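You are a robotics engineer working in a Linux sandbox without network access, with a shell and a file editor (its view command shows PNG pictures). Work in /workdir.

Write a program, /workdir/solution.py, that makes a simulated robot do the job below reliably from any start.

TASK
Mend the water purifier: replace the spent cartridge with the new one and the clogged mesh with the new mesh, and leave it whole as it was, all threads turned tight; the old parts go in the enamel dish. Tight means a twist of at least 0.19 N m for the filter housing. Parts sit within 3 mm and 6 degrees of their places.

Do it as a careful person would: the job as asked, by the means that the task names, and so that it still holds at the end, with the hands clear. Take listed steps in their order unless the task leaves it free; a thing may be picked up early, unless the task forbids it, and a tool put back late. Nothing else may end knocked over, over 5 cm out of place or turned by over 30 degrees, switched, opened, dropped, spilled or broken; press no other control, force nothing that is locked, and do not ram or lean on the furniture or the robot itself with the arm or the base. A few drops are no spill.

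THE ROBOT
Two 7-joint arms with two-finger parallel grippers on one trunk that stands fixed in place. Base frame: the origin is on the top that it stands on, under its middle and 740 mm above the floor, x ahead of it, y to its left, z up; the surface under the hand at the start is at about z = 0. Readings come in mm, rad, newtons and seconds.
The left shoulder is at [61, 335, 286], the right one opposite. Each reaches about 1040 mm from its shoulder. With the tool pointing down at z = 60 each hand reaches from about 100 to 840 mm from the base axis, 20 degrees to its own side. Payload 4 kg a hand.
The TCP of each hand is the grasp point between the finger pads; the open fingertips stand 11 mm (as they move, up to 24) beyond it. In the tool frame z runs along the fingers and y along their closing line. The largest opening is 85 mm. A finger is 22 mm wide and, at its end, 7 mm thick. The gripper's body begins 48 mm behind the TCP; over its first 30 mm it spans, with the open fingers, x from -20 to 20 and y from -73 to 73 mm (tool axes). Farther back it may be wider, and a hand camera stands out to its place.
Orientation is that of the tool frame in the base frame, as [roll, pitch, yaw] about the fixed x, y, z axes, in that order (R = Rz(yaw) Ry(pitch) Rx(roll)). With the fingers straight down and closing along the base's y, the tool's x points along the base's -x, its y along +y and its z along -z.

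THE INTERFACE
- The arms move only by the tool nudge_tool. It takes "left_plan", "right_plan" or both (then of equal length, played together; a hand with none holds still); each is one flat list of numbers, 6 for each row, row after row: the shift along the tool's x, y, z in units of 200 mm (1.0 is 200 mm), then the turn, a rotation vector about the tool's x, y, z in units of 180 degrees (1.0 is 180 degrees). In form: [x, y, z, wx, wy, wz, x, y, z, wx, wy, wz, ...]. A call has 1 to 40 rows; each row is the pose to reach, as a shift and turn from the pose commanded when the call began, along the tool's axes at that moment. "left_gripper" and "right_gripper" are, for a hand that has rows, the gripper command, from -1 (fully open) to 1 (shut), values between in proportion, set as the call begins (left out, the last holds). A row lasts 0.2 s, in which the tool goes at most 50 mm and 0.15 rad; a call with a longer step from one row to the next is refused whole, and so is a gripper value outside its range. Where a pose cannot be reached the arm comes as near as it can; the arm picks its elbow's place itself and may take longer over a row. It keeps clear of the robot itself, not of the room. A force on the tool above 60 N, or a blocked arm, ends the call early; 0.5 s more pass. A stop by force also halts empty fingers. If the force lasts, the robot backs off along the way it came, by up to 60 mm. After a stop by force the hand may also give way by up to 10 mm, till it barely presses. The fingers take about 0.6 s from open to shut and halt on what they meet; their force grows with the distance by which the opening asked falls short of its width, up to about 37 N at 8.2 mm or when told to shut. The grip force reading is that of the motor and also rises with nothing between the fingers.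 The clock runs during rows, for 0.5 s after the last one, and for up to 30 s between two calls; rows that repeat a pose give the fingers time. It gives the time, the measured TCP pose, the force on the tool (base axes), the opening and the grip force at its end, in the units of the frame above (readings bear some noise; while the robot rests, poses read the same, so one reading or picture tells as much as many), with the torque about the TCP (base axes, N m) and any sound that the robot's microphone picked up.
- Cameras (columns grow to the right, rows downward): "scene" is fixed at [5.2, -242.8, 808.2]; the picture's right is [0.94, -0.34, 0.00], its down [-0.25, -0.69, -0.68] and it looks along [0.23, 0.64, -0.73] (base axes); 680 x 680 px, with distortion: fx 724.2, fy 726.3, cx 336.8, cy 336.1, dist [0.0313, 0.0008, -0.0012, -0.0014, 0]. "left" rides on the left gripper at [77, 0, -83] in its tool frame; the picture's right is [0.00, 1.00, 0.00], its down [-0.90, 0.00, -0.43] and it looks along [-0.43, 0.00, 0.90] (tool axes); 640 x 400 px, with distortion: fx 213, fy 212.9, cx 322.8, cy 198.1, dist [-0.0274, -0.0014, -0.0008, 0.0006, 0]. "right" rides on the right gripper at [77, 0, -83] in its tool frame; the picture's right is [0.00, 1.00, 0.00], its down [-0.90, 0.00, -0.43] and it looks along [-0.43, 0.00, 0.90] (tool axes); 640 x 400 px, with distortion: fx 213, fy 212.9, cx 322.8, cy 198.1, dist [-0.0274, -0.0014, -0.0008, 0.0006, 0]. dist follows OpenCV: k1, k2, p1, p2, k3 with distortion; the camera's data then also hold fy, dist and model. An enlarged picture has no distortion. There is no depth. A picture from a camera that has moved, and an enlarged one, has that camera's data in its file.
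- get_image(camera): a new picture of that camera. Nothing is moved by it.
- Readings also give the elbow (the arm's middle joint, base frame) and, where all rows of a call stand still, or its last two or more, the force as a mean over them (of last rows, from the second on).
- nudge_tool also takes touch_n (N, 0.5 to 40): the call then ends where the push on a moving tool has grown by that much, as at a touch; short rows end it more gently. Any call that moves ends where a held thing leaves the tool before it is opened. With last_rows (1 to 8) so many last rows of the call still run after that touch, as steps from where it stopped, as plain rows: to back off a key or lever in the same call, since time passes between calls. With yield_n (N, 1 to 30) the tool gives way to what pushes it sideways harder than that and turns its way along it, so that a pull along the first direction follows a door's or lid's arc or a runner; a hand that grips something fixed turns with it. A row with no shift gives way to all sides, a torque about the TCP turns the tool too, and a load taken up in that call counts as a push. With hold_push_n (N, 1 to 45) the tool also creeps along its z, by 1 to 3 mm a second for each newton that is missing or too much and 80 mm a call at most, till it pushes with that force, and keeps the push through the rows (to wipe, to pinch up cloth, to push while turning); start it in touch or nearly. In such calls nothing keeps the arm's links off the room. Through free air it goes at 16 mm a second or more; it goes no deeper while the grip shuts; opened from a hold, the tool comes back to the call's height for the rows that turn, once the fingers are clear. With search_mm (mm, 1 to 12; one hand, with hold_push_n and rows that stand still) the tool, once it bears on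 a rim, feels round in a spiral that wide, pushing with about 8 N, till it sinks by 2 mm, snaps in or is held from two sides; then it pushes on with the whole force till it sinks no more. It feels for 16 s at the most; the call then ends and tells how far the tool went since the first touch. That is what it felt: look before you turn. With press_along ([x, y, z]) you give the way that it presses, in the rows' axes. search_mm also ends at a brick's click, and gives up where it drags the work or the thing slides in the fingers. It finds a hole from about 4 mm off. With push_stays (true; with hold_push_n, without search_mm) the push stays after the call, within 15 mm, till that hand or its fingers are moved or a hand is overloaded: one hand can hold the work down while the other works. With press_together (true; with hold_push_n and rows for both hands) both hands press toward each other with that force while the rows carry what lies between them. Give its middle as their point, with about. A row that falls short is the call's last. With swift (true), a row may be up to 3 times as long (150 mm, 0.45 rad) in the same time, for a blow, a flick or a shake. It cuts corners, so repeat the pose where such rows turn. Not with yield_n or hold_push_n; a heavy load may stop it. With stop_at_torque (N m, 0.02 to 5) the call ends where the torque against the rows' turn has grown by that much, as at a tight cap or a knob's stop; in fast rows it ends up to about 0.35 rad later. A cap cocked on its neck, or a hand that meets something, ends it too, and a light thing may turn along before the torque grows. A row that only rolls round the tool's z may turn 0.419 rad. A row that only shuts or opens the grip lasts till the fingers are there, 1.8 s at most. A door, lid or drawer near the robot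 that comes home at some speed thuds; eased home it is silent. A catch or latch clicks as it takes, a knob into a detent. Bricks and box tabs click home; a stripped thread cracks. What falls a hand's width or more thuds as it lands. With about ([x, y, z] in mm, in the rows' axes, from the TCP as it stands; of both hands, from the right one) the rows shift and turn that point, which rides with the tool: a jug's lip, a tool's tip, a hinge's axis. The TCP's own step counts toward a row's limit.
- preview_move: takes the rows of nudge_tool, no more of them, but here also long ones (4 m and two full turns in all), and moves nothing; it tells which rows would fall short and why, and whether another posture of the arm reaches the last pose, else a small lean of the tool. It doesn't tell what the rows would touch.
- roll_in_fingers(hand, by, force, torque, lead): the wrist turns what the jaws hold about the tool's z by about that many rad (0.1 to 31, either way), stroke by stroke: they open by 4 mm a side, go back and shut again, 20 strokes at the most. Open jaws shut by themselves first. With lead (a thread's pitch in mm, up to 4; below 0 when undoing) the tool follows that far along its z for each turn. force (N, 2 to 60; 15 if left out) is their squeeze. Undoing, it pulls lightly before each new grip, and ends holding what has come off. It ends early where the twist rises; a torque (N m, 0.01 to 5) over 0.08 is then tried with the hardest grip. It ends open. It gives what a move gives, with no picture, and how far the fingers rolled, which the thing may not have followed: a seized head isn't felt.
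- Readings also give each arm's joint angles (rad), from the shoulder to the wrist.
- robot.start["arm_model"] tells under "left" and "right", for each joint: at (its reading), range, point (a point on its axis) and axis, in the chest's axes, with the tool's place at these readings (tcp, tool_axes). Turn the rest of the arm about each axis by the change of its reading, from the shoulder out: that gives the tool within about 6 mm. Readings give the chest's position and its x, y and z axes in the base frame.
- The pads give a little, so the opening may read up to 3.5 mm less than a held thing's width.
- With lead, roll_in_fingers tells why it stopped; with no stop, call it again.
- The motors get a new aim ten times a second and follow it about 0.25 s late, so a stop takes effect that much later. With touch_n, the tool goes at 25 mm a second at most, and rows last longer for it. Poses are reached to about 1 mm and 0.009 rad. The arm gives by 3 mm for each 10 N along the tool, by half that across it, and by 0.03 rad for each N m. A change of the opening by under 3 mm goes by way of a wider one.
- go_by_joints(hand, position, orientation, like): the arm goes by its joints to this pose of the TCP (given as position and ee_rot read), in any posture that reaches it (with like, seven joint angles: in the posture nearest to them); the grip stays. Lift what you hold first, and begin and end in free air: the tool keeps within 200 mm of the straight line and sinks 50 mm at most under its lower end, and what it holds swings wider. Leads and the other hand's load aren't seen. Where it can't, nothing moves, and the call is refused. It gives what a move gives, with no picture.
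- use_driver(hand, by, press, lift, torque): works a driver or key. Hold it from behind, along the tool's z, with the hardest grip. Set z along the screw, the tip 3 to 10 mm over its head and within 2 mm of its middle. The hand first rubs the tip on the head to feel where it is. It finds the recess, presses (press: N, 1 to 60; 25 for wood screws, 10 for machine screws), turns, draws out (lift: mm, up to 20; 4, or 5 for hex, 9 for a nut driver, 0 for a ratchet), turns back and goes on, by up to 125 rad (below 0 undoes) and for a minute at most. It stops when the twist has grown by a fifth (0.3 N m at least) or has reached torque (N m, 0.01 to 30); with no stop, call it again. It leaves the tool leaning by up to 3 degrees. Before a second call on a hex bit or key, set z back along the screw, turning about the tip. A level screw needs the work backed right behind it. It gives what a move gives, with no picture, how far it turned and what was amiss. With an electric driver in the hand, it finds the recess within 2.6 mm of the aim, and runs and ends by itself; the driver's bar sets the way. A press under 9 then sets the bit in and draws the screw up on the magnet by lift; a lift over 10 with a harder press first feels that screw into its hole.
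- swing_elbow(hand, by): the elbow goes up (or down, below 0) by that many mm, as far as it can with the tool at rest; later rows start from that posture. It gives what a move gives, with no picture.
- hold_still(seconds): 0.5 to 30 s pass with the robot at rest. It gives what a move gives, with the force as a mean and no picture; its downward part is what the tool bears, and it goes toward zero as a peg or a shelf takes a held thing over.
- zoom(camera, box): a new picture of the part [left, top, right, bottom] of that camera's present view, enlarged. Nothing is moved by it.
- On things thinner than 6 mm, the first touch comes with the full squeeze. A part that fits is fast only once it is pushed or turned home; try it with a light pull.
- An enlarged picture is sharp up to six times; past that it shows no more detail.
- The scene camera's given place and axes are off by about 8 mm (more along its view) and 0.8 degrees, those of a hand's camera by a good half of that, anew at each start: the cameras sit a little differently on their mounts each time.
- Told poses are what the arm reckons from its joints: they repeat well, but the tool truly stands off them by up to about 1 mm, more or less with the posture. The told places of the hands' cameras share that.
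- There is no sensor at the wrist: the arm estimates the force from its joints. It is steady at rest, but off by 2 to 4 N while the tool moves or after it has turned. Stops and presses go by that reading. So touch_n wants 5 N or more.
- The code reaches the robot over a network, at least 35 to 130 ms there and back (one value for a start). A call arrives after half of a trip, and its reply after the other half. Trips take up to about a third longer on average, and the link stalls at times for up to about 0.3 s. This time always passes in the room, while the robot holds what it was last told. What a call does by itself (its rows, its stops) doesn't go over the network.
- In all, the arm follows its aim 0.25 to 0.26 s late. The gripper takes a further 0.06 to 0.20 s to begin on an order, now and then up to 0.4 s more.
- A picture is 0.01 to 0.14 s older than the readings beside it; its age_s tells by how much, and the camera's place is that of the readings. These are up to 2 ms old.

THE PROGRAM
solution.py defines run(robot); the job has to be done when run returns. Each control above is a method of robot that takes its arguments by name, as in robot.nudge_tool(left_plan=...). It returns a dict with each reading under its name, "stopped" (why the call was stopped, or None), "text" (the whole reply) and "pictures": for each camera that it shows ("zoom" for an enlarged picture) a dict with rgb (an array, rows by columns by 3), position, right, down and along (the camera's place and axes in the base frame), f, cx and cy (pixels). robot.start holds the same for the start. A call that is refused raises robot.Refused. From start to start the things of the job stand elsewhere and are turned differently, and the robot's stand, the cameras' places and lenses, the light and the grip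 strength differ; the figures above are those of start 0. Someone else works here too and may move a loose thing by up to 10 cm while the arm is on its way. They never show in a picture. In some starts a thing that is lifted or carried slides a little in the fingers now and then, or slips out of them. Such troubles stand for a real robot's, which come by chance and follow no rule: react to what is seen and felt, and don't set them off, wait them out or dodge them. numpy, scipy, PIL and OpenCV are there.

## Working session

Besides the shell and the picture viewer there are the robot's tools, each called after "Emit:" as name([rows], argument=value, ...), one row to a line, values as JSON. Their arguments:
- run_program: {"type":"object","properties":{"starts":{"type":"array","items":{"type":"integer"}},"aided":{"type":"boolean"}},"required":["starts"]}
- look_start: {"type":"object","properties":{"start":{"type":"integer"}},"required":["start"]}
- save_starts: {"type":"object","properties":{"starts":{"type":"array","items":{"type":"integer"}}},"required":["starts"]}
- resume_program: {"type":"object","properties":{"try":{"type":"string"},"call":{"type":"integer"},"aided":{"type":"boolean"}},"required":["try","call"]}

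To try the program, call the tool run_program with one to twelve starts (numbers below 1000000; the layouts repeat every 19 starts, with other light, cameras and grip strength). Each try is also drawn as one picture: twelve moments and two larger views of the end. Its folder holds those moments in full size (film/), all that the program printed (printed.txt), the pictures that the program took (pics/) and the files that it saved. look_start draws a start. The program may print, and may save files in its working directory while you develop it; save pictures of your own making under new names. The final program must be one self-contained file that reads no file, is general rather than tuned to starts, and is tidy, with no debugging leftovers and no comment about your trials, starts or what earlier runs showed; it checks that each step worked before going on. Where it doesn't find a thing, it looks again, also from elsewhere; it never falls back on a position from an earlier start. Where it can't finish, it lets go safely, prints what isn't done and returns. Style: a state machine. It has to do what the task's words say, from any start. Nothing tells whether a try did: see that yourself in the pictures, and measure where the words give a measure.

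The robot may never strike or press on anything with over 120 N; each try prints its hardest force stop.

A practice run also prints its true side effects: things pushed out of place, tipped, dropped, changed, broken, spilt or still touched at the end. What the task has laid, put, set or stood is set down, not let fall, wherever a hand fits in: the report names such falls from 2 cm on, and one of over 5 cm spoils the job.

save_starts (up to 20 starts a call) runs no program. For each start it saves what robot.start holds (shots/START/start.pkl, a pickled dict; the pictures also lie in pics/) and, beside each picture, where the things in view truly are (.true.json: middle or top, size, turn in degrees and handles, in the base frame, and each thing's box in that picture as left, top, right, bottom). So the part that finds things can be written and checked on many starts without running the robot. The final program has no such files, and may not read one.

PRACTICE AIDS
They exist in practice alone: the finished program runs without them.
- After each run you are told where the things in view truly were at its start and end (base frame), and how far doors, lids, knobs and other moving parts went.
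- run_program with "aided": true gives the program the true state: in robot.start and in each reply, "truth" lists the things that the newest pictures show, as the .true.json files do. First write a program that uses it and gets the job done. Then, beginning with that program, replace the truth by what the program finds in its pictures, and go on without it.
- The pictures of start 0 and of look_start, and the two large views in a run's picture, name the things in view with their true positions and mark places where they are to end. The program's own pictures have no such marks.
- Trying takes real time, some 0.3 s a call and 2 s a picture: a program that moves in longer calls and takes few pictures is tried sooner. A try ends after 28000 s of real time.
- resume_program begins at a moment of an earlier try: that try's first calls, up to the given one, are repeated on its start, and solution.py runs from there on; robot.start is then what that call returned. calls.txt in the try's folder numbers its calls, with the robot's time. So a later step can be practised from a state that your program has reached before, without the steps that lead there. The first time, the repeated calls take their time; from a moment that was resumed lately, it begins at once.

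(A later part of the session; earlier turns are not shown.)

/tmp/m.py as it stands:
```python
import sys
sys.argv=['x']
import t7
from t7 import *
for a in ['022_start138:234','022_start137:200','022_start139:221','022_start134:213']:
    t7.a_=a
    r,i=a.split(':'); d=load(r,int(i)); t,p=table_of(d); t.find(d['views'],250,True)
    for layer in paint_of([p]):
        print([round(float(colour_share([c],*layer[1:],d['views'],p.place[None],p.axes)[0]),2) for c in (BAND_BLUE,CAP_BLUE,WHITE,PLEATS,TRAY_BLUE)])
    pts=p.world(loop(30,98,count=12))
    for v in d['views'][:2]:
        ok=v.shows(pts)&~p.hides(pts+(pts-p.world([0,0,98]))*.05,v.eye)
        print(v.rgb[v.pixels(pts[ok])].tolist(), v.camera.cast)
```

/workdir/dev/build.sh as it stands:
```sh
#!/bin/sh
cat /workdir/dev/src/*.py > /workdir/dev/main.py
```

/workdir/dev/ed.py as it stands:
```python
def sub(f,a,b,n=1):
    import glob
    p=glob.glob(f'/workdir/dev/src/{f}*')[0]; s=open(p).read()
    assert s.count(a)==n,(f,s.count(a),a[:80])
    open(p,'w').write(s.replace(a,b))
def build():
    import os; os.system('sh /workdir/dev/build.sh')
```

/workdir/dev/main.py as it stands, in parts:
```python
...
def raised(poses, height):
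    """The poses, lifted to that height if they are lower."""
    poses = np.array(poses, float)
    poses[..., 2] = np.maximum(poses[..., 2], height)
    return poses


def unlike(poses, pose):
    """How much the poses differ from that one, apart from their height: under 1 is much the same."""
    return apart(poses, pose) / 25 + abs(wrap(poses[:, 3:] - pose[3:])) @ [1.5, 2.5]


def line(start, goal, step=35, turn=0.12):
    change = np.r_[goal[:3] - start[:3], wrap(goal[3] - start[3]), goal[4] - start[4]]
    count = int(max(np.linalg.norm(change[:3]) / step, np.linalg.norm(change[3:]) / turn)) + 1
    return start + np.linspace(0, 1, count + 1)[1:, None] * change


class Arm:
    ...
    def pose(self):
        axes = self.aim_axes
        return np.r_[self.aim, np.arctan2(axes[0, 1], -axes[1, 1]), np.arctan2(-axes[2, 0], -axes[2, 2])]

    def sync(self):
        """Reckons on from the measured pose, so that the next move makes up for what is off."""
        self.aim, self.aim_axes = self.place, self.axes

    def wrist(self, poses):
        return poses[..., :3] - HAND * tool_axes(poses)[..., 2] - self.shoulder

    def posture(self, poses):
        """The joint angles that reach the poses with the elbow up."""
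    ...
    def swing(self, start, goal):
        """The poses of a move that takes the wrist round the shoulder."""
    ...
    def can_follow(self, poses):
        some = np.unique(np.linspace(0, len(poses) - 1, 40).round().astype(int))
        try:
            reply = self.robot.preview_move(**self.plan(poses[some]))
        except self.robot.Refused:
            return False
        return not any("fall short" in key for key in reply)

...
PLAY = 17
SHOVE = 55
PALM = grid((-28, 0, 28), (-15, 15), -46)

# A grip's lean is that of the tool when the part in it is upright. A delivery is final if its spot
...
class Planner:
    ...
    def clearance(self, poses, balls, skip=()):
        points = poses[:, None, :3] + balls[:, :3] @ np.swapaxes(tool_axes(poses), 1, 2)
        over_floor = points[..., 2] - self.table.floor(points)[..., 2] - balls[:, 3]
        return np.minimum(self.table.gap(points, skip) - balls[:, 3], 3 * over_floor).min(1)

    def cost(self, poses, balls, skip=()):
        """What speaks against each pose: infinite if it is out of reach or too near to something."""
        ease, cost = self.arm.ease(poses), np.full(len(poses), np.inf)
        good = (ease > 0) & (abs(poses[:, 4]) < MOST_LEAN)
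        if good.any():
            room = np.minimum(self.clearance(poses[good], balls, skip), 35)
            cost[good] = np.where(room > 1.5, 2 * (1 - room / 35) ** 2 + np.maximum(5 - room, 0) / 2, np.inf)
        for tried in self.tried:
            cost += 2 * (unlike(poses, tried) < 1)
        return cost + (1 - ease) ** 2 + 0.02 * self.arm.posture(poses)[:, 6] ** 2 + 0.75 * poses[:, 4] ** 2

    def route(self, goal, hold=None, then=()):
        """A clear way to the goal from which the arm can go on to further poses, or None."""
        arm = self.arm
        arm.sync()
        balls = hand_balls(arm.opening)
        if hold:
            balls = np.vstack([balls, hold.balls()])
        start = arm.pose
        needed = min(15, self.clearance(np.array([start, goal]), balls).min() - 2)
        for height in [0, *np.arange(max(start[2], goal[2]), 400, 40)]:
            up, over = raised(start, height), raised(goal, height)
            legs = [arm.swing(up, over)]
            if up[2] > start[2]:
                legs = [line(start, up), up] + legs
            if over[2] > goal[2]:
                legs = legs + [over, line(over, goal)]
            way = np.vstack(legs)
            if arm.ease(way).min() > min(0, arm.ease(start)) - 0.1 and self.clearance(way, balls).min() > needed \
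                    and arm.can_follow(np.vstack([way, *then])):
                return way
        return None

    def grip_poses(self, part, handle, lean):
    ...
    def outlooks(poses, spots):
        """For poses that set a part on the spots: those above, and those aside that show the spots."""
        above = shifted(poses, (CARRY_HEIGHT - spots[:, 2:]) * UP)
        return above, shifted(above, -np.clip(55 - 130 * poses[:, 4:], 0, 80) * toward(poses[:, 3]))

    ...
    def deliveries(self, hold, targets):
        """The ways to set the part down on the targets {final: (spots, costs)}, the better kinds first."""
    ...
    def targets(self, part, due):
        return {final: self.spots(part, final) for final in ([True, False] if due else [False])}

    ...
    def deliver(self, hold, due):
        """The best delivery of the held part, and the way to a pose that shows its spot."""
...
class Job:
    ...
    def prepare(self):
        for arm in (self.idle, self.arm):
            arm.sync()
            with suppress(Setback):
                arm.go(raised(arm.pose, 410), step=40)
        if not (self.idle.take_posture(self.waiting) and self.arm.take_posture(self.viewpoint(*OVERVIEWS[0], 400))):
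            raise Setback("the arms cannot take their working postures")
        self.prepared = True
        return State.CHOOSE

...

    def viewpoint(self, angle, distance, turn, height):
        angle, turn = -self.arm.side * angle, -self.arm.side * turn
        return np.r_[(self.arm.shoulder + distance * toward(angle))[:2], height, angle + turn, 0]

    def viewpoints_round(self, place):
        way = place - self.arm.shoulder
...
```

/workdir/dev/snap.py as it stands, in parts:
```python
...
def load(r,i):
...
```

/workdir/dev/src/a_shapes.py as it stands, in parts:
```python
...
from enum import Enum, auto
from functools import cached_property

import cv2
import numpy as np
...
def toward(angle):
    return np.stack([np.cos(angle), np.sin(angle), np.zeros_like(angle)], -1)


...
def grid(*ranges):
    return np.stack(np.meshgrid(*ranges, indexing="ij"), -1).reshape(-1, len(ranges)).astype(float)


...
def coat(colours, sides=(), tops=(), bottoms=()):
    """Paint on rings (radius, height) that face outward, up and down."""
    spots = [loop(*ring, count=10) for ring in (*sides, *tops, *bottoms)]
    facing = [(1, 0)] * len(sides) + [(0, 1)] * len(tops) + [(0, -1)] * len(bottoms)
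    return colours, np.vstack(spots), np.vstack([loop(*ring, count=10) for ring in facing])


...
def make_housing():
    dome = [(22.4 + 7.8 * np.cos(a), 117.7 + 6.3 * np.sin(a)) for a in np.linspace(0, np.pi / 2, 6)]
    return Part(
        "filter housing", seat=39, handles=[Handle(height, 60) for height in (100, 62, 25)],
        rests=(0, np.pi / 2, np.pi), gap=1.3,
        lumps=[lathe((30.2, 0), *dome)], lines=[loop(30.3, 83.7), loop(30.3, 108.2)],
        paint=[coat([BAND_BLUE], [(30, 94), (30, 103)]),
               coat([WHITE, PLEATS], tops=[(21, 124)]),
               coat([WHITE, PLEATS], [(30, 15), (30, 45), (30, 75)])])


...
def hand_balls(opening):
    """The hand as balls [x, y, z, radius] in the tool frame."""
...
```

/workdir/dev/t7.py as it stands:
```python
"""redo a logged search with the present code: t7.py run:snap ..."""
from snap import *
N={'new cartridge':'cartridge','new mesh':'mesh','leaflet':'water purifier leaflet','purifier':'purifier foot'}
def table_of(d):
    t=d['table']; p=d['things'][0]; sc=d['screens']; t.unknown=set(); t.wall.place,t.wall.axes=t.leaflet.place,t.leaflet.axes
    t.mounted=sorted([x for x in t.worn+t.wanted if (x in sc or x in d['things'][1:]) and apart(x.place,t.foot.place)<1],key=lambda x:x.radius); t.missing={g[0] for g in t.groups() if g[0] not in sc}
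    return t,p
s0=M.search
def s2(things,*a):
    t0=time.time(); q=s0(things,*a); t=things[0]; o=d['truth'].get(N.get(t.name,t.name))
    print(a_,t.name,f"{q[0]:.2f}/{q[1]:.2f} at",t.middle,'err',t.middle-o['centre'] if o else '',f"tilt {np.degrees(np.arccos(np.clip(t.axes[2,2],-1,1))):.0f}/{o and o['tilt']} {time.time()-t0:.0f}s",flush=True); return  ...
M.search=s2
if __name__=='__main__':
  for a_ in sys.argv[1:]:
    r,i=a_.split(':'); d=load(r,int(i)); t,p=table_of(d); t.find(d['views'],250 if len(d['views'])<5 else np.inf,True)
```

View /workdir/view/a.png

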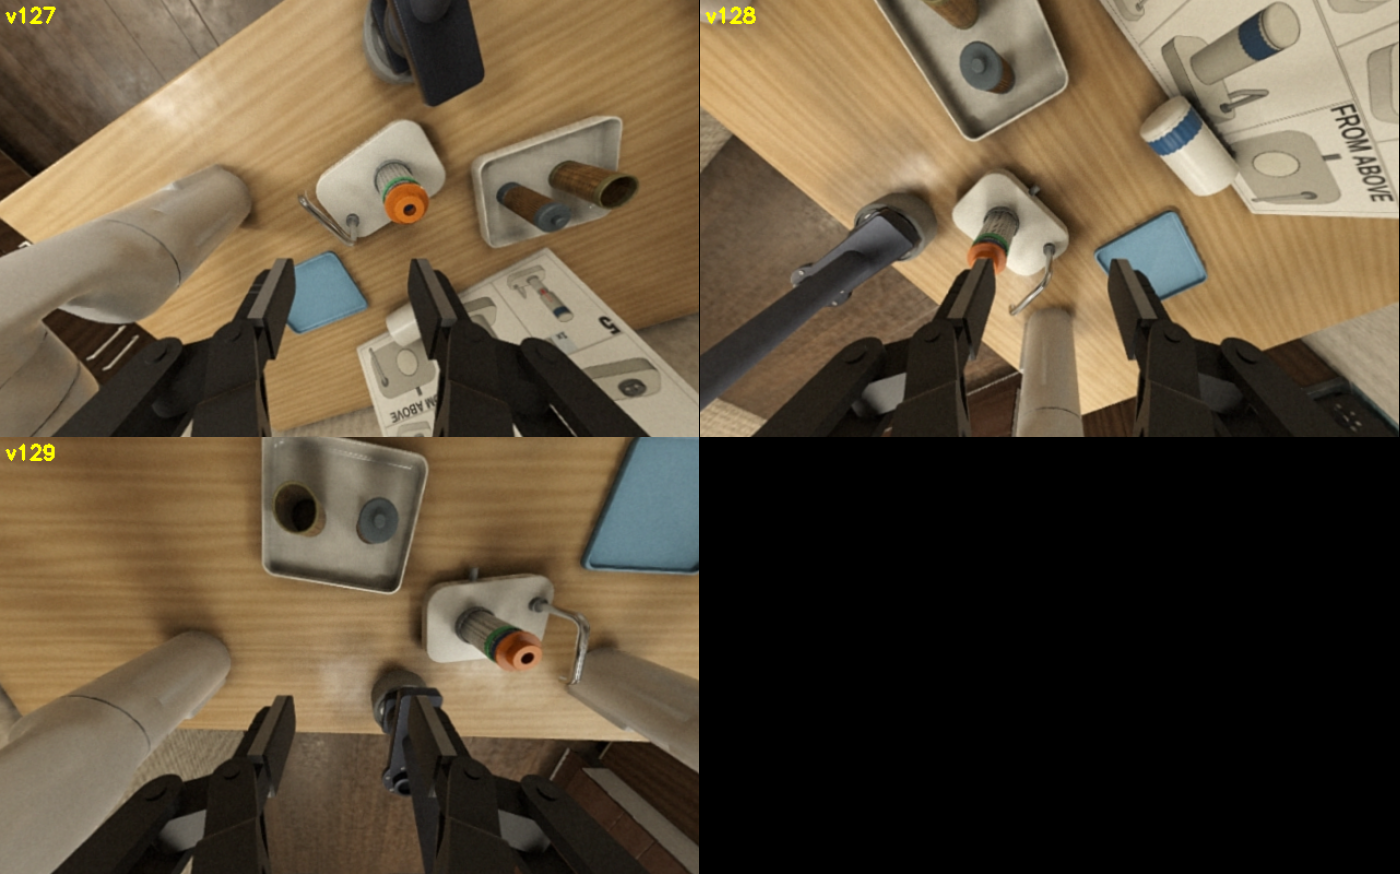

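```bash
cd /workdir/dev; sed -i 's/d=load(r,int(i)); t,p/t7.d=d=load(r,int(i)); t,p/' /tmp/m.py; python - < /tmp/m.py
```

```text
022_start138:234 filter housing 0.89/0.50 at [337.83 153.02  30.14] err [-0.17 -0.98  0.14] tilt 90/90 7s
[0.82, 0.74, 0.04, 0.03, 0.51]
[0.17, 0.17, 0.17, 0.17, 0.17]
[0.03, 0.03, 0.86, 0.47, 0.09]
[[84, 77, 70], [76, 76, 76], [49, 62, 75], [45, 65, 84], [46, 66, 86], [49, 62, 78], [65, 62, 64]] [ 0.01  0.01 -0.22]
[[68, 61, 56], [48, 56, 65], [44, 64, 82], [48, 73, 96], [56, 81, 106], [75, 78, 86], [75, 77, 87]] [ 0.01  0.01 -0.22]
022_start137:200 filter housing 0.88/0.51 at [336.01  65.95  30.14] err [-0.99  0.95  0.14] tilt 90/90 15s
[0.88, 0.75, 0.03, 0.04, 0.51]
[0.17, 0.17, 0.17, 0.17, 0.17]
[0.03, 0.03, 0.87, 0.58, 0.09]
[[69, 65, 63], [47, 60, 72], [41, 61, 78], [45, 65, 81], [42, 56, 72], [57, 60, 63], [55, 54, 55]] [ 0.01  0.   -0.29]
[[47, 46, 45], [33, 41, 46], [34, 46, 56], [32, 47, 58], [36, 49, 60], [81, 73, 65], [82, 72, 64]] [ 0.01  0.   -0.29]
022_start139:221 filter housing 0.81/0.50 at [352.52 -14.52  30.14] err [ 0.52 -0.52  0.14] tilt 90/90 10s
[0.83, 0.64, 0.06, 0.04, 0.57]
[0.17, 0.17, 0.17, 0.17, 0.17]
[0.03, 0.03, 0.76, 0.66, 0.07]
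[[84, 76, 71], [69, 77, 82], [53, 74, 93]] [-0.05  0.05 -0.2 ]
[[72, 63, 51], [60, 63, 64], [43, 55, 64], [49, 62, 80], [51, 72, 91], [84, 95, 106], [96, 88, 81]] [-0.05  0.05 -0.2 ]
022_start134:213 filter housing 0.85/0.49 at [401.11 -80.5   30.14] err [-0.89  1.5   0.14] tilt 90/90 7s
[0.77, 0.57, 0.04, 0.04, 0.5]
[0.17, 0.17, 0.17, 0.17, 0.17]
[0.04, 0.03, 0.78, 0.58, 0.09]
[[63, 68, 78], [44, 66, 85], [71, 88, 103], [58, 78, 97], [42, 64, 82], [58, 60, 61], [58, 59, 57]] [-0.05  0.   -0.21]
[[66, 74, 86], [40, 66, 88], [64, 81, 100], [42, 65, 82], [32, 43, 49], [41, 42, 41]] [-0.05  0.   -0.21]
```

```bash
cd /workdir/dev; cat > /tmp/m.py <<'EOF'
from ed import *
sub('a_','''               coat([WHITE, PLEATS], tops=[(21, 124)]),
               coat([WHITE, PLEATS], [(30, 15), (30, 45), (30, 75)])])''','''               coat([WHITE, PLEATS], [(30, 114)], [(21, 124)]),
               coat([WHITE, PLEATS], [(30, 15), (30, 45), (30, 75)])])''')
build()
EOF
python - < /tmp/m.py; time python t7.py 022_start138:234 022_start137:200 022_start134:205 022_start134:211 022_start134:257 019_start104:16 019_start108:124; cat t6.py t4.py
```

```text
022_start138:234 filter housing 0.89/0.86 at [337.85 153.04  30.14] err [-0.15 -0.96  0.14] tilt 90/90 5s
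022_start137:200 filter housing 0.88/0.88 at [335.79  65.95  30.14] err [-1.21  0.95  0.14] tilt 90/90 6s
022_start134:205 filter housing 0.41/0.62 at [ 394.65 -134.55   30.14] err [-17.35  -0.55   0.14] tilt 90/90 9s
022_start134:211 filter housing 0.81/0.88 at [ 410.35 -132.65   30.14] err [-1.65  1.35  0.14] tilt 90/90 15s
022_start134:257 filter housing 0.85/0.84 at [ 85.45 155.59  30.14] err [-1.55  0.59  0.14] tilt 90/90 4s
019_start104:16 filter housing 0.81/0.80 at [205.28 116.68 101.  ] err [-0.72 -0.32  0.  ] tilt 0/0 7s
019_start108:124 filter housing 0.85/0.73 at [387.52  80.02  62.  ] err [0.52 0.02 0.  ] tilt 0/0 6s
"""offline survey + calibration on logged pictures: t6.py glob [neg]"""
from snap import *
import resource,re
N={'new cartridge':'cartridge','new mesh':'mesh','leaflet':'water purifier leaflet','purifier':'purifier foot'}
s0=M.search; res=[]
def s2(things,*a):
    t0=time.time(); q=s0(things,*a); t=things[0]; o=truth.get(N.get(t.name,t.name)); m=t.world([20,2.5,56]) if t.name=='purifier' else t.middle
    y='' if isinstance(t,Part) or not o else f" y{(np.degrees(bearing(t.axes[:,0]))-o['yaw']+90)%180-90:.0f}"
    res.append(f"{t.name.split()[-1][:4]} {q[0]:.2f}/{q[1]:.2f} e{apart(m,np.array(o['centre'])) if o else -1:.0f}{y} {time.time()-t0:.0f}s"); return q
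M.search=s2
for r in sorted(glob.glob('/workdir/runs/'+sys.argv[1])):
    d=load(r,1); truth=d['truth']; t=Table(d['table'].stand); V=d['views']; cam=V[0].camera; cam.balance(V); res.clear(); t.overviews=V
    t.find(V,least_edges=.22); t.wall.place,t.wall.axes=t.leaflet.place,t.leaflet.axes
    m=re.search(r' s(\d+) CAL',open(r+'/log.txt').read()); q=0
    if m and 'start9' not in r:
        C=load(r,int(m[1]))['views']
        for v in C: v.camera=cam
        q=calibrate(cam,t.purifier,C,t.screens()); del C
    res.append(f'CAL {q:.2f} {cam.error*[1,1,1,1e3,1e3,1e3,1e3]}'); res.append('OLD '+''.join(re.findall(r'CAL 9 (q\S+ \S+)',open(r+'/log.txt').read())[:1])); t.missing={t.foot,t.leaflet}|t.unknown; t.find(V,45)
    if len(sys.argv)>2:
        res.append('\n   NEG')
        for p in (*t.worn,t.retainer):
            b=Body([p]); i=t.mounted.index(p); t.unmount(p); t.missing={p}; t.find(V[:4],250,True); b.put(np.zeros(6)); t.mounted.insert(i,p)
    print(r[14:],cam.cast,' | '.join(res),resource.getrusage(0).ru_maxrss//1000,'MB',flush=True)
# offline planner check on the true layouts; "t4.py fall N" tries random fallen poses
from util import *
from layouts import things
import sys,collections
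def setup(s):
    class R:
        start=pickle.load(open(f'/workdir/shots/{s}/start.pkl','rb')); Refused=KeyError
        def preview_move(**k): return {}
    j=Job(R); T=things(s); t=j.table; at(j,j.viewpoint(*OVERVIEWS[0],350))
    T.setdefault('blue tray',dict(centre={1:[295,-305],9:[84,-131]}.get(s),yaw=-90 if s==1 else -121,foot_top_z=[0])); T.setdefault('enamel dish',dict(centre=[250,320],yaw=-90,foot_top_z=[0]))
    for th,n in ((t.foot,'filter housing'),(t.leaflet,'water purifier leaflet'),(t.dish,'enamel dish'),(t.tray,'blue tray'),(t.cartridge,'cartridge'),(t.mesh,'mesh')):
        th.place=np.array([*T[n]['centre'][:2],0 if th is t.foot else T[n]['foot_top_z'][0]],float); th.axes=np.eye(3) if isinstance(th,Part) else turned(np.radians(T[n]['yaw']))
    for p in t.mounted: t.mount(p,p.seat)
    t.unknown=set(); t.missing=set(); t.bare=lambda p:np.ones(len(p),bool); t.wall.place,t.wall.axes=t.leaflet.place,t.leaflet.axes
    return j
def at(j,pose): a=j.arm; a.reading=dict(a.reading,right_position=pose[:3],right_ee_rot=Rotation.from_matrix(tool_axes(pose)).as_euler('xyz')); a.sync()
def move(j,part,due):
    t,P=j.table,j.planner; g,way=P.pick(part,due)
    if g is None:
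        a,b,way=P.shove(part); part.place=part.place+unit((b-a)[:3])*SHOVE; return None,f'SHOVE {(b-a)[:2].round()} l{a[4]}'
    hold=Hold(part,g.handle.width,g.pose[:3],tool_axes(g.pose)); t.unmount(part); t.held=part
    at(j,shifted(g.pose,(CARRY_HEIGHT-part.bottom)*UP)); d,way=P.deliver(hold,due); at(j,way[-1]); hold.follow(d.pose[:3],tool_axes(d.pose)); t.held=None
    if abs(d.tilt)<1.1: part.place,part.axes=d.spot,np.eye(3)
    if d.final and part in t.wanted: t.mount(part,part.seat)
    return d.final,f"{part.name.split()[-1][:4]} h{g.handle.height} l{g.pose[4]:.2f}>{d.pose[4]:.2f}"+(f" t{d.tilt:.1f}" if d.tilt else '')+('' if d.final else f" ({d.spot[0]:.0f},{d.spot[1]:.0f})")
if __name__=='__main__':
  fall=len(sys.argv)>1; tally=collections.Counter()
  for n in range(int(sys.argv[2]),int(sys.argv[3])) if fall else range(19):
    s=n%19; j=setup(s); t=j.table; t0=time.time(); out=[]; rng=np.random.default_rng(n); k=rng.integers(8) if fall else -1
    try:
        h,sw,way=j.planner.strokes(1); at(j,way[-1]); out.append(f'sweep {sw:.1f}')
        for i,(part,due) in enumerate(((t.housing,0),(t.retainer,0),(t.worn[1],1),(t.worn[0],1),*[(p,1) for p in t.wanted])):
            if i==k:
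                t.unmount(part); p0=part.place; tilt=rng.choice(part.rests[1:]+part.rests[1:2])
                while 1:
                    part.axes=turned(rng.uniform(0,6.3),tilt); part.place=t.floor(p0+rng.normal(0,70,3))-part.sole(part.axes)
                    if t.gap(part.world(np.vstack([loop(part.radius,h,count=12) for h in np.linspace(0,part.height,25)]))+UP/2,[part]).min()>0 and part.middle[0]>-60: break
                out=[f'FALL {part.name} {part.middle.round()} t{tilt:.1f} gap {t.gap(part.middle[None],[part])[0]:.0f}']; fp=part
                if not due and apart(part.middle,t.foot.place)>75: continue
            for _ in range(7):
                final,txt=move(j,part,due)
                if not fall or i>=k and part is fp: out.append(txt)
                if final or not due and final is not None: break
            else: raise Setback('loop')
            if fall and i>=k and part is fp and final: break
        tally['ok']+=1
    except Setback as e: out.append('!!'+str(e)); tally['bad']+=1
    print(n,f'{time.time()-t0:.0f}s',' | '.join(out),flush=True)
  print(tally)
real	0m52.938s
user	1m23.650s
sys	0m0.230s
```

```bash
cd /workdir/dev; grep -n -B12 -A6 "no place for" ../runs/022_start136/log.txt | cut -c1-190 | head -60
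```

```text
311-  464 s104 refresh v068 q0.74 d[-3.9,-5.1,0.0] filter housing [183.0,-15.5,3.8] ax[0.000,0.000,1.000] err[-3.0,-1.5,-0.2] tilt0
312-  464 s105 measure v069 q0.72 d[1.1,-0.4,-1.1] new cartridge [101.7,-180.3,-1.1] ax[0.000,0.000,1.000] err[-0.3,-0.3,-1.6] tilt0
313-  466   #269 nudge {plan:3} [101.8,-180.3,179.6] h2.754 l0.751 F[-5.0,-3.4,0.2] Tz0.16 w55.6 g0 q3 -0.08 
314-  469   #270 nudge {plan:14,touch_n:7} [102.0,-179.9,130.7] h2.745 l0.752 F[0.8,-0.0,-0.2] Tz0.07 w55.6 g0 q3 -0.04 
315-  469 s106 refresh v070 q0.73 d[0.2,-0.0,0.0] new cartridge [101.9,-180.4,-1.1] ax[0.000,0.000,1.000] err[-0.1,-0.4,-1.6] tilt0
316-  469 s107 refresh v070 q0.63 d[0.3,-0.0,0.0] filter housing [183.2,-15.5,3.8] ax[0.000,0.000,1.000] err[-2.8,-1.5,-0.2] tilt0
317-  472   #272 nudge {plan:13,touch_n:7} [101.6,-180.3,82.7] h2.753 l0.751 F[-0.3,-0.1,-0.9] Tz-0.01 w55.6 g0 q3 -0.02 
318-  474   #273 nudge {plan:3} [101.4,-180.5,80.7] h2.754 l0.750 F[-0.7,-0.1,-0.8] Tz-0.01 w55.6 g0 q3 -0.02 
319-  475   #274 nudge {plan:1,gripper:1.0} [101.3,-180.4,80.8] h2.746 l0.751 F[-1.0,-0.2,-0.8] Tz0.03 w37.2 g38 q3 -0.02 
320-  479   #275 nudge {plan:16} [101.8,-180.6,239.9] h2.747 l0.750 F[-0.6,-0.3,-2.1] Tz-0.14 w37.2 g39 q3 -0.08 
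321-  479 == CARRY new cartridge (after call 275, real 805s cpu 105s 292MB)
322-  479 s108 measure_hold v071 q0.71 d[-0.2,-0.4,-0.1] new cartridge [102.2,-181.5,158.1] ax[0.016,0.004,1.000] err[-0.0,-0.3,-1.4] tilt0
323:  479 !! SETBACK no place for the new cartridge is within reach
324-  479 == RECOVER new cartridge (after call 276, real 807s cpu 106s 292MB)
325-  482   #277 hold_ {seconds:1} [101.9,-180.6,239.8] h2.747 l0.750 F[-0.6,-0.2,-2.2] Tz-0.13 w37.2 g39 q3 -0.08 
326-  483   #278 nudge {plan:3} [102.0,-179.8,240.6] h2.747 l0.750 F[-0.8,-1.0,-2.1] Tz-0.06 w37.2 g39 q3 -0.08 
327-  483 == CARRY new cartridge (after call 278, real 811s cpu 106s 292MB)
328-  483 s109 measure_hold v072 q0.73 d[-0.1,0.1,-0.3] new cartridge [102.5,-180.7,159.1] ax[0.015,0.003,1.000] err[0.2,-0.5,-0.4] tilt0
329:  483 !! SETBACK no place for the new cartridge is within reach
330-  483 == RECOVER new cartridge (after call 279, real 815s cpu 108s 292MB)
331-  486   #280 hold_ {seconds:1} [102.0,-179.8,240.4] h2.747 l0.750 F[-1.2,-0.9,-1.6] Tz-0.02 w37.2 g39 q3 -0.08 
332-  487   #281 nudge {plan:3} [102.0,-179.9,240.2] h2.746 l0.749 F[-0.9,-0.9,-1.2] Tz-0.03 w37.2 g39 q3 -0.08 
333-  487 == CARRY new cartridge (after call 281, real 819s cpu 108s 292MB)
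334-  487 s110 measure_hold v073 q0.71 d[0.0,-0.2,0.1] new cartridge [102.6,-180.2,158.6] ax[0.015,-0.006,1.000] err[0.4,-0.5,-0.9] tilt0
335:  487 !! SETBACK no place for the new cartridge is within reach
336-  487 == RECOVER new cartridge (after call 282, real 821s cpu 109s 292MB)
337-  490   #283 hold_ {seconds:1} [102.0,-180.0,240.2] h2.746 l0.749 F[-0.7,-1.0,-1.3] Tz-0.01 w37.2 g38 q3 -0.08 
338-  491   #284 nudge {plan:3} [102.1,-180.0,240.2] h2.746 l0.749 F[-0.6,-1.0,-1.3] Tz-0.02 w37.2 g39 q3 -0.08 
339-  491 == CARRY new cartridge (after call 284, real 825s cpu 109s 292MB)
340-  491 s111 measure_hold v074 q0.72 d[0.1,0.0,0.1] new cartridge [102.7,-180.2,158.5] ax[0.012,-0.006,1.000] err[0.3,-0.5,-1.0] tilt0
341:  491 !! SETBACK no place for the new cartridge is within reach
342-  491 == RECOVER new cartridge (after call 285, real 827s cpu 110s 292MB)
343-  494   #286 hold_ {seconds:1} [102.0,-179.9,240.2] h2.746 l0.749 F[-0.4,-1.0,-1.4] Tz-0.04 w37.2 g39 q3 -0.08 
344-  495   #287 nudge {plan:3} [102.2,-179.9,239.7] h2.747 l0.751 F[-0.9,-0.8,-0.9] Tz-0.04 w37.2 g39 q3 -0.08 
345-  495 == CARRY new cartridge (after call 287, real 831s cpu 110s 292MB)
346-  495 s112 measure_hold v075 q0.73 d[0.4,-0.1,-0.2] new cartridge [102.2,-180.9,158.2] ax[0.016,0.004,1.000] err[0.0,-0.7,-1.3] tilt0
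347:  495 !! SETBACK no place for the new cartridge is within reach
348-  495 == RECOVER new cartridge (after call 288, real 833s cpu 111s 292MB)
349-  498   #289 hold_ {seconds:1} [102.2,-179.9,239.7] h2.747 l0.751 F[-0.8,-0.7,-0.9] Tz0.0 w37.2 g39 q3 -0.08 
350-  499   #290 nudge {plan:3} [102.2,-179.9,239.7] h2.747 l0.751 F[-0.7,-0.6,-0.8] Tz-0.03 w37.2 g39 q3 -0.08 
351-  499 == CARRY new cartridge (after call 290, real 838s cpu 111s 292MB)
352-  499 s113 measure_hold v076 q0.73 d[-0.1,-0.0,0.0] new cartridge [102.3,-180.9,158.2] ax[0.017,0.004,1.000] err[0.1,-0.7,-1.3] tilt0
353:  499 !! SETBACK no place for the new cartridge is within reach
354-  499 == RECOVER new cartridge (after call 291, real 840s cpu 112s 292MB)
355-  502   #292 hold_ {seconds:1} [102.2,-179.9,239.7] h2.747 l0.751 F[-0.5,-0.5,-0.9] Tz-0.05 w37.2 g39 q3 -0.08 
356-  503   #293 nudge {plan:3} [102.4,-180.0,240.6] h2.747 l0.749 F[-0.1,-0.2,-0.9] Tz-0.11 w37.2 g39 q3 -0.09 
357-  503 == CARRY new cartridge (after call 293, real 844s cpu 112s 292MB)
358-  503 s114 measure_hold v077 q0.73 d[-0.3,-0.3,0.4] new cartridge [102.8,-180.6,158.6] ax[0.014,-0.004,1.000] err[0.5,-0.8,-0.9] tilt0
359:  503 !! SETBACK no place for the new cartridge is within reach
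360-  503 == RECOVER new cartridge (after call 294, real 846s cpu 113s 292MB)
361-  505   #295 hold_ {seconds:1} [102.4,-180.0,240.6] h2.747 l0.749 F[-0.2,0.0,-0.8] Tz-0.08 w37.2 g38 q3 -0.09 
362-  506   #296 nudge {plan:3} [102.4,-179.9,240.4] h2.747 l0.750 F[-0.7,-0.3,-0.9] Tz-0.01 w37.2 g38 q3 -0.08 
363-  506 == CARRY new cartridge (after call 296, real 849s cpu 113s 292MB)
364-  506 s115 measure_hold v078 q0.73 d[-0.1,0.2,-0.1] new cartridge [102.7,-181.1,158.6] ax[0.015,0.005,1.000] err[0.5,-0.8,-0.9] tilt0
365:  506 !! SETBACK no place for the new cartridge is within reach
366-  506 == RECOVER new cartridge (after call 297, real 851s cpu 114s 292MB)
367-  509   #298 hold_ {seconds:1} [102.4,-179.9,240.4] h2.747 l0.750 F[-0.5,-0.3,-0.8] Tz-0.03 w37.2 g39 q3 -0.08 
368-  510   #299 nudge {plan:3} [102.4,-179.9,240.4] h2.747 l0.750 F[-0.7,-0.3,-0.8] Tz-0.05 w37.2 g39 q3 -0.08 
369-  510 == CARRY new cartridge (after call 299, real 855s cpu 114s 292MB)
370-  510 s116 measure_hold v079 q0.73 d[0.0,0.1,0.0] new cartridge [102.7,-181.0,158.5] ax[0.016,0.004,1.000] err[0.5,-0.8,-1.0] tilt0
```

```bash
cd /workdir/dev; cat > /tmp/m.py <<'EOF'
from ed import *
sub('d_','''    def route(self, goal, hold=None, then=()):
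        """A clear way to the goal from which the arm can go on to further poses, or None."""
        arm = self.arm
        arm.sync()
        balls = hand_balls(arm.opening)
        if hold:
            balls = np.vstack([balls, hold.balls()])
        start = arm.pose
        needed = min(15, self.clearance(np.array([start, goal]), balls).min() - 2)
        for height in [0, *np.arange(max(start[2], goal[2]), 400, 40)]:
            up, over = raised(start, height), raised(goal, height)
            legs = [arm.swing(up, over)]
            if up[2] > start[2]:
                legs = [line(start, up), up] + legs
            if over[2] > goal[2]:
                legs = legs + [over, line(over, goal)]
            way = np.vstack(legs)
            if arm.ease(way).min() > min(0, arm.ease(start)) - 0.1 and self.clearance(way, balls).min() > needed \\
                    and arm.can_follow(np.vstack([way, *then])):
                return way
        return None
''','''    def ways(self, start, goal):
        """Ways round the shoulder to the goal: ever higher ones, then those by way of a hub."""
        for stops in [[]] + [[self.arm.outreach(*hub, 260)] for hub in HUBS]:
            for height in [0, *np.arange(max(start[2], goal[2]), 400, 80 if stops else 40)]:
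                corners = raised([start, *stops, goal], height)
                legs = list(map(self.arm.swing, corners, corners[1:]))
                if height > start[2]:
                    legs = [line(start, corners[0]), corners[0]] + legs
                if height > goal[2]:
                    legs = legs + [corners[-1], line(corners[-1], goal)]
                yield np.vstack(legs)

    def route(self, goal, hold=None, then=()):
        """A clear way to the goal from which the arm can go on to further poses, or None."""
        arm = self.arm
        arm.sync()
        balls = hand_balls(arm.opening)
        if hold:
            balls = np.vstack([balls, hold.balls()])
        room = min(15, self.clearance(np.array([arm.pose, goal]), balls).min() - 2)
        ease = min(0, arm.ease(arm.pose)) - 0.1
        ways = (way for way in self.ways(arm.pose, goal)
                if arm.ease(way).min() > ease and self.clearance(way, balls).min() > room)
        return next((way for way in islice(ways, 6) if arm.can_follow(np.vstack([way, *then]))), None)
''')
sub('d_','''SHOVE = 55
''','''SHOVE = 55
HUBS = grid((1.0, 0.3, 1.7), (230, 380), (-1.3, 1.3))
''')
sub('d_','''            cost += 2 * (unlike(poses, tried) < 1)
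        return cost + ''','''            cost += 2 * (unlike(poses, tried) < 1)
        cost += self.arm.wrist(poses)[:, 0] < -self.arm.shoulder[0]
        return cost + ''')
sub('a_','''from functools import cached_property
''','''from functools import cached_property
from itertools import islice
''')
sub('e_','''    def viewpoint(self, angle, distance, turn, height):
        angle, turn = -self.arm.side * angle, -self.arm.side * turn
        return np.r_[(self.arm.shoulder + distance * toward(angle))[:2], height, angle + turn, 0]

''','')
sub('e_','self.viewpoint(','self.arm.outreach(',4)
sub('c_','''    def wrist(self, poses):
''','''    def outreach(self, angle, distance, turn, height):
        """The upright pose at that bearing and distance from the shoulder; angles count toward the other arm."""
        angle, turn = -self.side * angle, -self.side * turn
        return np.r_[(self.shoulder + distance * toward(angle))[:2], height, angle + turn, 0]

    def wrist(self, poses):
''')
build()
EOF
python - < /tmp/m.py; sed -i 's/j.viewpoint(/j.arm.outreach(/' t4.py
cat > /tmp/m.py <<'EOF'
from snap import *
j=pickle.load(open('/workdir/runs/022_start136/snap/job0275_carry.pkl','rb'))
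class R:
    Refused=KeyError
    def preview_move(**k): return {}
j.arm.robot=R
for v in j.table.overviews: v.rgb=cv2.imread('/workdir/runs/022_start136/snap/'+v.file)[:,:,::-1].copy()
t0=time.time()
d,w=j.planner.deliver(j.hold,True); print(d,len(w),time.time()-t0); print(w[::4].round(2))
EOF
python - < /tmp/m.py; python t4.py | cut -c1-260
```

```text
0 3s sweep 3.9 | hous h100 l0.00>0.00 (265,-72) | reta h12 l0.00>0.00 (67,180) | mesh h71 l0.25>0.25 | cart h82 l0.50>0.50 | cart h82 l0.00>0.00 | mesh h71 l0.00>0.00 | reta h12 l0.00>0.00 | hous h100 l0.00>0.00
1 2s sweep 3.9 | hous h100 l0.00>0.00 (89,153) | reta h12 l0.25>0.25 (269,-45) | mesh h71 l0.00>0.00 | cart h82 l0.00>0.00 | cart h82 l0.50>0.50 | mesh h71 l0.00>0.00 | reta h12 l0.25>0.25 | hous h100 l0.00>0.00
2 2s sweep 3.9 | hous h100 l0.00>0.00 (354,111) | reta h12 l0.00>0.00 (66,165) | mesh h71 l0.00>0.00 | cart h82 l0.25>0.25 | cart h82 l0.00>0.00 | mesh h71 l0.25>0.25 | reta h12 l0.25>0.25 | hous h100 l0.00>0.00
3 3s sweep 3.9 | hous h100 l0.00>0.00 (185,-14) | reta h12 l0.25>0.25 (185,310) | mesh h71 l0.25>0.25 | cart h82 l0.50>0.50 | cart h82 l0.50>0.50 | mesh h71 l0.00>0.00 | reta h12 l0.00>0.00 | hous h100 l0.00>0.00
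4 2s sweep 3.9 | hous h100 l0.00>0.00 (77,166) | reta h12 l0.00>0.00 (383,-86) | mesh h71 l0.00>0.00 | cart h82 l0.00>0.00 | cart h82 l0.00>0.00 | mesh h71 l0.25>0.25 | reta h12 l0.25>0.25 | hous h100 l0.00>0.00
5 3s sweep 3.9 | hous h100 l0.00>0.00 (337,184) | reta h12 l0.00>0.00 (445,-212) | mesh h71 l0.00>0.00 | cart h82 l-0.25>-0.25 | cart h82 l0.25>0.25 | mesh h71 l0.00>0.00 | reta h12 l0.25>0.25 | hous h100 l0.00>0.00
6 3s sweep 3.9 | hous h100 l0.00>0.00 (333,45) | reta h12 l0.00>0.00 (63,171) | mesh h71 l0.00>0.00 | cart h82 l0.25>0.25 | cart h82 l0.25>0.25 | mesh h71 l0.00>0.00 | reta h12 l0.00>0.00 | hous h100 l0.00>0.00
7 3s sweep 3.9 | hous h100 l0.00>0.00 (247,-91) | reta h12 l0.00>0.00 (427,-181) | mesh h71 l0.25>0.25 | cart h82 l0.50>0.50 | cart h82 l0.00>0.00 | mesh h71 l0.00>0.00 | reta h12 l0.25>0.25 | hous h100 l0.00>0.00
8 2s sweep 3.9 | hous h100 l0.00>0.00 (73,166) | reta h12 l0.00>0.00 (361,112) | mesh h71 l0.00>0.00 | cart h82 l0.25>0.25 | cart h82 l0.00>0.00 | mesh h71 l0.25>0.25 | reta h12 l0.25>0.25 | hous h100 l0.00>0.00
9 2s sweep 3.9 | hous h100 l0.00>0.00 (223,296) | reta h12 l0.00>0.00 (385,62) | mesh h71 l0.00>0.00 | cart h82 l0.25>0.25 | cart h82 l0.00>0.00 | mesh h71 l0.50>0.50 | reta h12 l0.00>0.00 | hous h100 l0.00>0.00
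10 2s sweep 3.9 | hous h100 l0.00>0.00 (345,156) | reta h12 l0.00>0.00 (75,138) | mesh h71 l0.00>0.00 | cart h82 l-0.25>-0.25 | cart h82 l0.75>0.75 | mesh h71 l0.00>0.00 | reta h12 l0.00>0.00 | hous h100 l0.00>0.00
11 3s sweep 3.9 | hous h100 l0.00>0.00 (189,207) | reta h12 l0.00>0.00 (441,117) | mesh h71 l0.25>0.25 | cart h82 l0.50>0.50 | cart h82 l0.00>0.00 | mesh h71 l0.00>0.00 | reta h12 l0.25>0.25 | hous h100 l0.00>0.00
12 2s sweep 3.9 | hous h100 l0.00>0.00 (189,202) | reta h12 l0.00>0.00 (387,58) | mesh h71 l0.00>0.00 | cart h82 l0.25>0.25 | cart h82 l0.25>0.25 | mesh h71 l0.75>0.75 | reta h12 l0.00>0.00 | hous h100 l0.00>0.00
13 3s sweep 3.9 | hous h100 l0.00>0.00 (384,81) | reta h12 l0.00>0.00 (204,297) | mesh h71 l0.25>0.25 | cart h82 l0.50>0.50 | cart h82 l0.00>0.00 | mesh h71 l0.50>0.50 | reta h12 l0.00>0.00 | hous h100 l0.00>0.00
14 2s sweep 3.9 | hous h100 l0.00>0.00 (76,171) | reta h12 l0.00>0.00 (382,9) | mesh h71 l0.00>0.00 | cart h82 l0.25>0.25 | cart h82 l0.50>0.50 | mesh h71 l0.25>0.25 | reta h12 l0.25>0.25 | hous h100 l0.00>0.00
15 3s sweep 3.9 | hous h100 l0.00>0.00 (365,-153) | reta h12 l0.00>0.00 (77,189) | mesh h71 l0.00>0.00 | cart h82 l-0.25>-0.25 | cart h82 l0.00>0.00 | mesh h71 l0.00>0.00 | reta h12 l0.25>0.25 | hous h100 l0.00>0.00
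16 2s sweep 3.9 | hous h100 l0.00>0.00 (233,-81) | reta h12 l0.00>0.00 (71,189) | mesh h71 l0.00>0.00 | cart h82 l0.25>0.25 | cart h82 l0.25>0.25 | mesh h71 l0.00>0.00 | reta h12 l0.00>0.00 | hous h100 l0.00>0.00
17 2s sweep 3.9 | hous h100 l0.00>0.00 (64,165) | reta h12 l0.00>0.00 (460,-303) | mesh h71 l0.00>0.00 | cart h82 l0.25>0.25 | cart h82 l0.00>0.00 | mesh h71 l0.00>0.00 | reta h12 l0.00>0.00 | hous h100 l0.00>0.00
18 3s sweep 3.9 | hous h100 l0.00>0.00 (318,98) | reta h12 l0.00>0.00 (66,134) | mesh h71 l0.25>0.25 | cart h82 l0.50>0.50 | cart h82 l0.50>0.50 | mesh h71 l0.25>0.25 | reta h12 l0.00>0.00 | hous h100 l0.00>0.00
Counter({'ok': 19})Traceback (most recent call last):
  File "<stdin>", line 9, in <module>
  File "/workdir/dev/main.py", line 1341, in deliver
    raise Setback(f"no place for the {hold.part.name} is within reach")
main.Setback: no place for the new cartridge is within reach
```

```bash
cd /workdir/dev; cat > /tmp/m.py <<'EOF'
from snap import *
j=pickle.load(open('/workdir/runs/022_start136/snap/job0275_carry.pkl','rb'))
class R:
    Refused=KeyError
    def preview_move(**k): return {}
j.arm.robot=R
for v in j.table.overviews: v.rgb=cv2.imread('/workdir/runs/022_start136/snap/'+v.file)[:,:,::-1].copy()
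P=j.planner; a=j.arm; hold=j.hold
d=next(P.deliveries(hold,P.targets(hold.part,True))); print(d)
goal=P.outlooks(d.pose[None],d.spot[None])[1][0]
balls=np.vstack([hand_balls(a.opening),hold.balls()])
print(a.pose,a.wrist(a.pose)+a.shoulder,a.posture(a.pose),P.clearance(np.array([a.pose,goal]),balls))
for w in P.ways(a.pose,goal):
    c=P.clearance(w,balls); e=a.ease(w); print(len(w),c.min().round(),c.argmin(),e.min().round(2),e.argmin(), w[c.argmin()].round(1))
EOF
python - < /tmp/m.py
```

```text
Delivery(cost=np.float64(0.5313292527025535), final=True, spot=array([257.39, 203.99,  30.  ]), tilt=0, pose=array([257.95, 203.88, 111.92,   6.09,   0.75]))
[ 101.3  -180.4   239.92    2.75    0.75] [-93.88 -98.85 466.53] [2.16 0.16 0.   2.25 0.39 1.4  0.38] [48.79 69.76]
23 -66.0 6 0.93 17 [  41.2 -152.8  239.9    1.8    0.8]
25 -66.0 8 0.93 19 [  41.2 -152.8  239.9    1.8    0.8]
29 -66.0 9 0.56 19 [  41.2 -152.8  279.9    1.8    0.8]
31 -66.0 10 0.16 18 [  41.2 -152.8  319.9    1.8    0.8]
33 -66.0 11 -0.27 18 [  41.2 -152.8  359.9    1.8    0.8]
35 -66.0 12 -0.72 18 [  41.2 -152.8  399.9    1.8    0.8]
34 2.0 7 0.97 33 [  33.7 -222.2  246.3    1.8    0.5]
36 2.0 9 0.97 35 [  33.7 -222.2  246.3    1.8    0.5]
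42 2.0 11 0.28 37 [  33.7 -222.2  319.9    1.8    0.5]
46 2.0 13 -0.64 39 [  33.7 -222.2  399.9    1.8    0.5]
28 3.0 1 0.91 25 [ 130.2 -153.7  245.7    2.6    0.5]
30 3.0 3 0.91 27 [ 130.2 -153.7  245.7    2.6    0.5]
36 3.0 5 0.16 28 [ 130.2 -153.7  319.9    2.6    0.5]
40 3.0 7 -0.74 30 [ 130.2 -153.7  399.9    2.6    0.5]
31 -51.0 8 0.97 30 [  17.9 -162.9  247.1    1.6    0.5]
33 -51.0 10 0.97 32 [  17.9 -162.9  247.1    1.6    0.5]
39 -51.0 12 0.28 34 [  17.9 -162.9  319.9    1.6    0.5]
43 -51.0 14 -0.64 36 [  17.9 -162.9  399.9    1.6    0.5]
28 -40.0 2 0.72 23 [138.2 -81.1 248.5   2.6   0.4]
30 -40.0 4 0.72 25 [138.2 -81.1 248.5   2.6   0.4]
36 -40.0 6 -0.06 27 [138.2 -81.1 319.9   2.6   0.4]
40 -40.0 8 -1.04 28 [138.2 -81.1 399.9   2.6   0.4]
43 -52.0 29 0.97 42 [ 279.7 -261.9  260.    -1.     0. ]
45 -52.0 31 0.97 44 [ 279.7 -261.9  260.    -1.     0. ]
51 -52.0 33 0.28 46 [ 279.7 -261.9  319.9   -1.     0. ]
55 -52.0 35 -0.64 48 [ 279.7 -261.9  399.9   -1.     0. ]
29 -30.0 17 0.91 26 [ 338.3 -186.   251.1    0.8    0.3]
31 -30.0 19 0.91 28 [ 338.3 -186.   251.1    0.8    0.3]
37 -24.0 17 0.16 29 [ 328.3 -249.2  319.9    1.3    0.1]
41 -24.0 19 -0.75 30 [ 328.3 -249.2  399.9    1.3    0.1]
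42 -103.0 29 0.97 41 [ 423.  -217.6  260.    -1.     0. ]
44 -103.0 31 0.97 43 [ 423.  -217.6  260.    -1.     0. ]
50 -103.0 33 0.28 45 [ 423.  -217.6  319.9   -1.     0. ]
54 -103.0 35 -0.64 47 [ 423.  -217.6  399.9   -1.     0. ]
28 -54.0 12 0.72 23 [ 438.5 -207.8  257.4    1.4    0.1]
30 -54.0 14 0.72 25 [ 438.5 -207.8  257.4    1.4    0.1]
36 -54.0 16 -0.06 27 [ 438.5 -207.8  319.9    1.4    0.1]
40 -54.0 18 -1.04 28 [ 438.5 -207.8  399.9    1.4    0.1]
30 -26.0 19 0.97 29 [ 25.1 -63.9 257.8   0.3   0.1]
32 -26.0 21 0.97 31 [ 25.1 -63.9 257.8   0.3   0.1]
38 -26.0 23 0.28 33 [ 25.1 -63.9 319.9   0.3   0.1]
42 -26.0 25 -0.64 35 [ 25.1 -63.9 399.9   0.3   0.1]
33 -34.0 10 0.91 29 [ 87.8 -58.3 256.9   2.5   0.1]
35 -34.0 12 0.91 31 [ 87.8 -58.3 256.9   2.5   0.1]
41 -34.0 14 0.16 33 [ 87.8 -58.3 319.9   2.5   0.1]
45 -34.0 16 -0.75 34 [ 87.8 -58.3 399.9   2.5   0.1]
28 -44.0 15 0.97 27 [-39.2   1.  256.8   0.8   0.1]
30 -44.0 17 0.97 29 [-39.2   1.  256.8   0.8   0.1]
36 -44.0 19 0.28 31 [-39.2   1.  319.9   0.8   0.1]
40 -44.0 21 -0.64 33 [-39.2   1.  399.9   0.8   0.1]
33 -70.0 4 0.72 27 [ 35.9  -8.7 253.9   2.9   0.2]
35 -70.0 6 0.72 29 [ 35.9  -8.7 253.9   2.9   0.2]
41 -70.0 8 -0.06 31 [ 35.9  -8.6 319.9   2.9   0.2]
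45 -70.0 10 -1.04 32 [ 35.9  -8.6 399.9   2.9   0.2]
```

```bash
cd /workdir/dev; cp /tmp/m.py /tmp/r.py; cat > /tmp/m.py <<'EOF'
from ed import *
sub('d_','HUBS = grid((1.0, 0.3, 1.7), (230, 380), (-1.3, 1.3))','HUBS = grid((1.1, 1.6, 0.5), (175, 350), (0, -1.5, 1.5))')
sub('d_','''            for height in [0, *np.arange(max(start[2], goal[2]), 400, 80 if stops else 40)]:''','''            for height in [0, 330] if stops else [0, *np.arange(max(start[2], goal[2]), 400, 40)]:''')
build()
EOF
python - < /tmp/m.py; time python - < /tmp/r.py | awk '$2>0'
```

```text
Delivery(cost=np.float64(0.5313292527025535), final=True, spot=array([257.39, 203.99,  30.  ]), tilt=0, pose=array([257.95, 203.88, 111.92,   6.09,   0.75]))
[ 101.3  -180.4   239.92    2.75    0.75] [-93.88 -98.85 466.53] [2.16 0.16 0.   2.25 0.39 1.4  0.38] [48.79 69.76]
27 20.0 3 0.97 26 [  92.8 -212.3  245.7    2.3    0.5]
35 20.0 7 0.18 30 [  92.8 -212.3  330.     2.3    0.5]
36 14.0 4 0.97 35 [  56.6 -240.5  243.9    2.1    0.6]
44 14.0 8 0.18 39 [  56.6 -240.5  330.     2.1    0.6]
29 21.0 1 0.92 26 [ 137.7 -157.1  246.6    2.7    0.5]
37 21.0 5 0.07 29 [ 137.7 -157.1  330.     2.7    0.5]
27 17.0 15 0.97 26 [ 85.9 -76.8 253.6   1.    0.2]
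35 17.0 19 0.18 30 [ 85.9 -76.8 330.    1.    0.2]
34 8.0 25 0.97 33 [ 52.8  -4.1 253.1  -0.    0.3]
42 8.0 29 0.18 37 [ 52.8  -4.1 330.   -0.    0.3]
34 12.0 11 0.92 31 [121.2 -96.7 256.3   2.5   0.1]
42 12.0 15 0.07 34 [121.2 -96.7 330.    2.5   0.1]
31 7.0 20 0.97 30 [ 245.7 -186.   255.     0.3    0.2]
39 9.0 7 0.18 34 [ 111.4 -213.4  330.     2.3    0.6]
36 9.0 5 0.07 28 [ 149.3 -172.2  330.     2.6    0.6]
real	0m0.754s
user	0m0.856s
sys	0m0.105s
```

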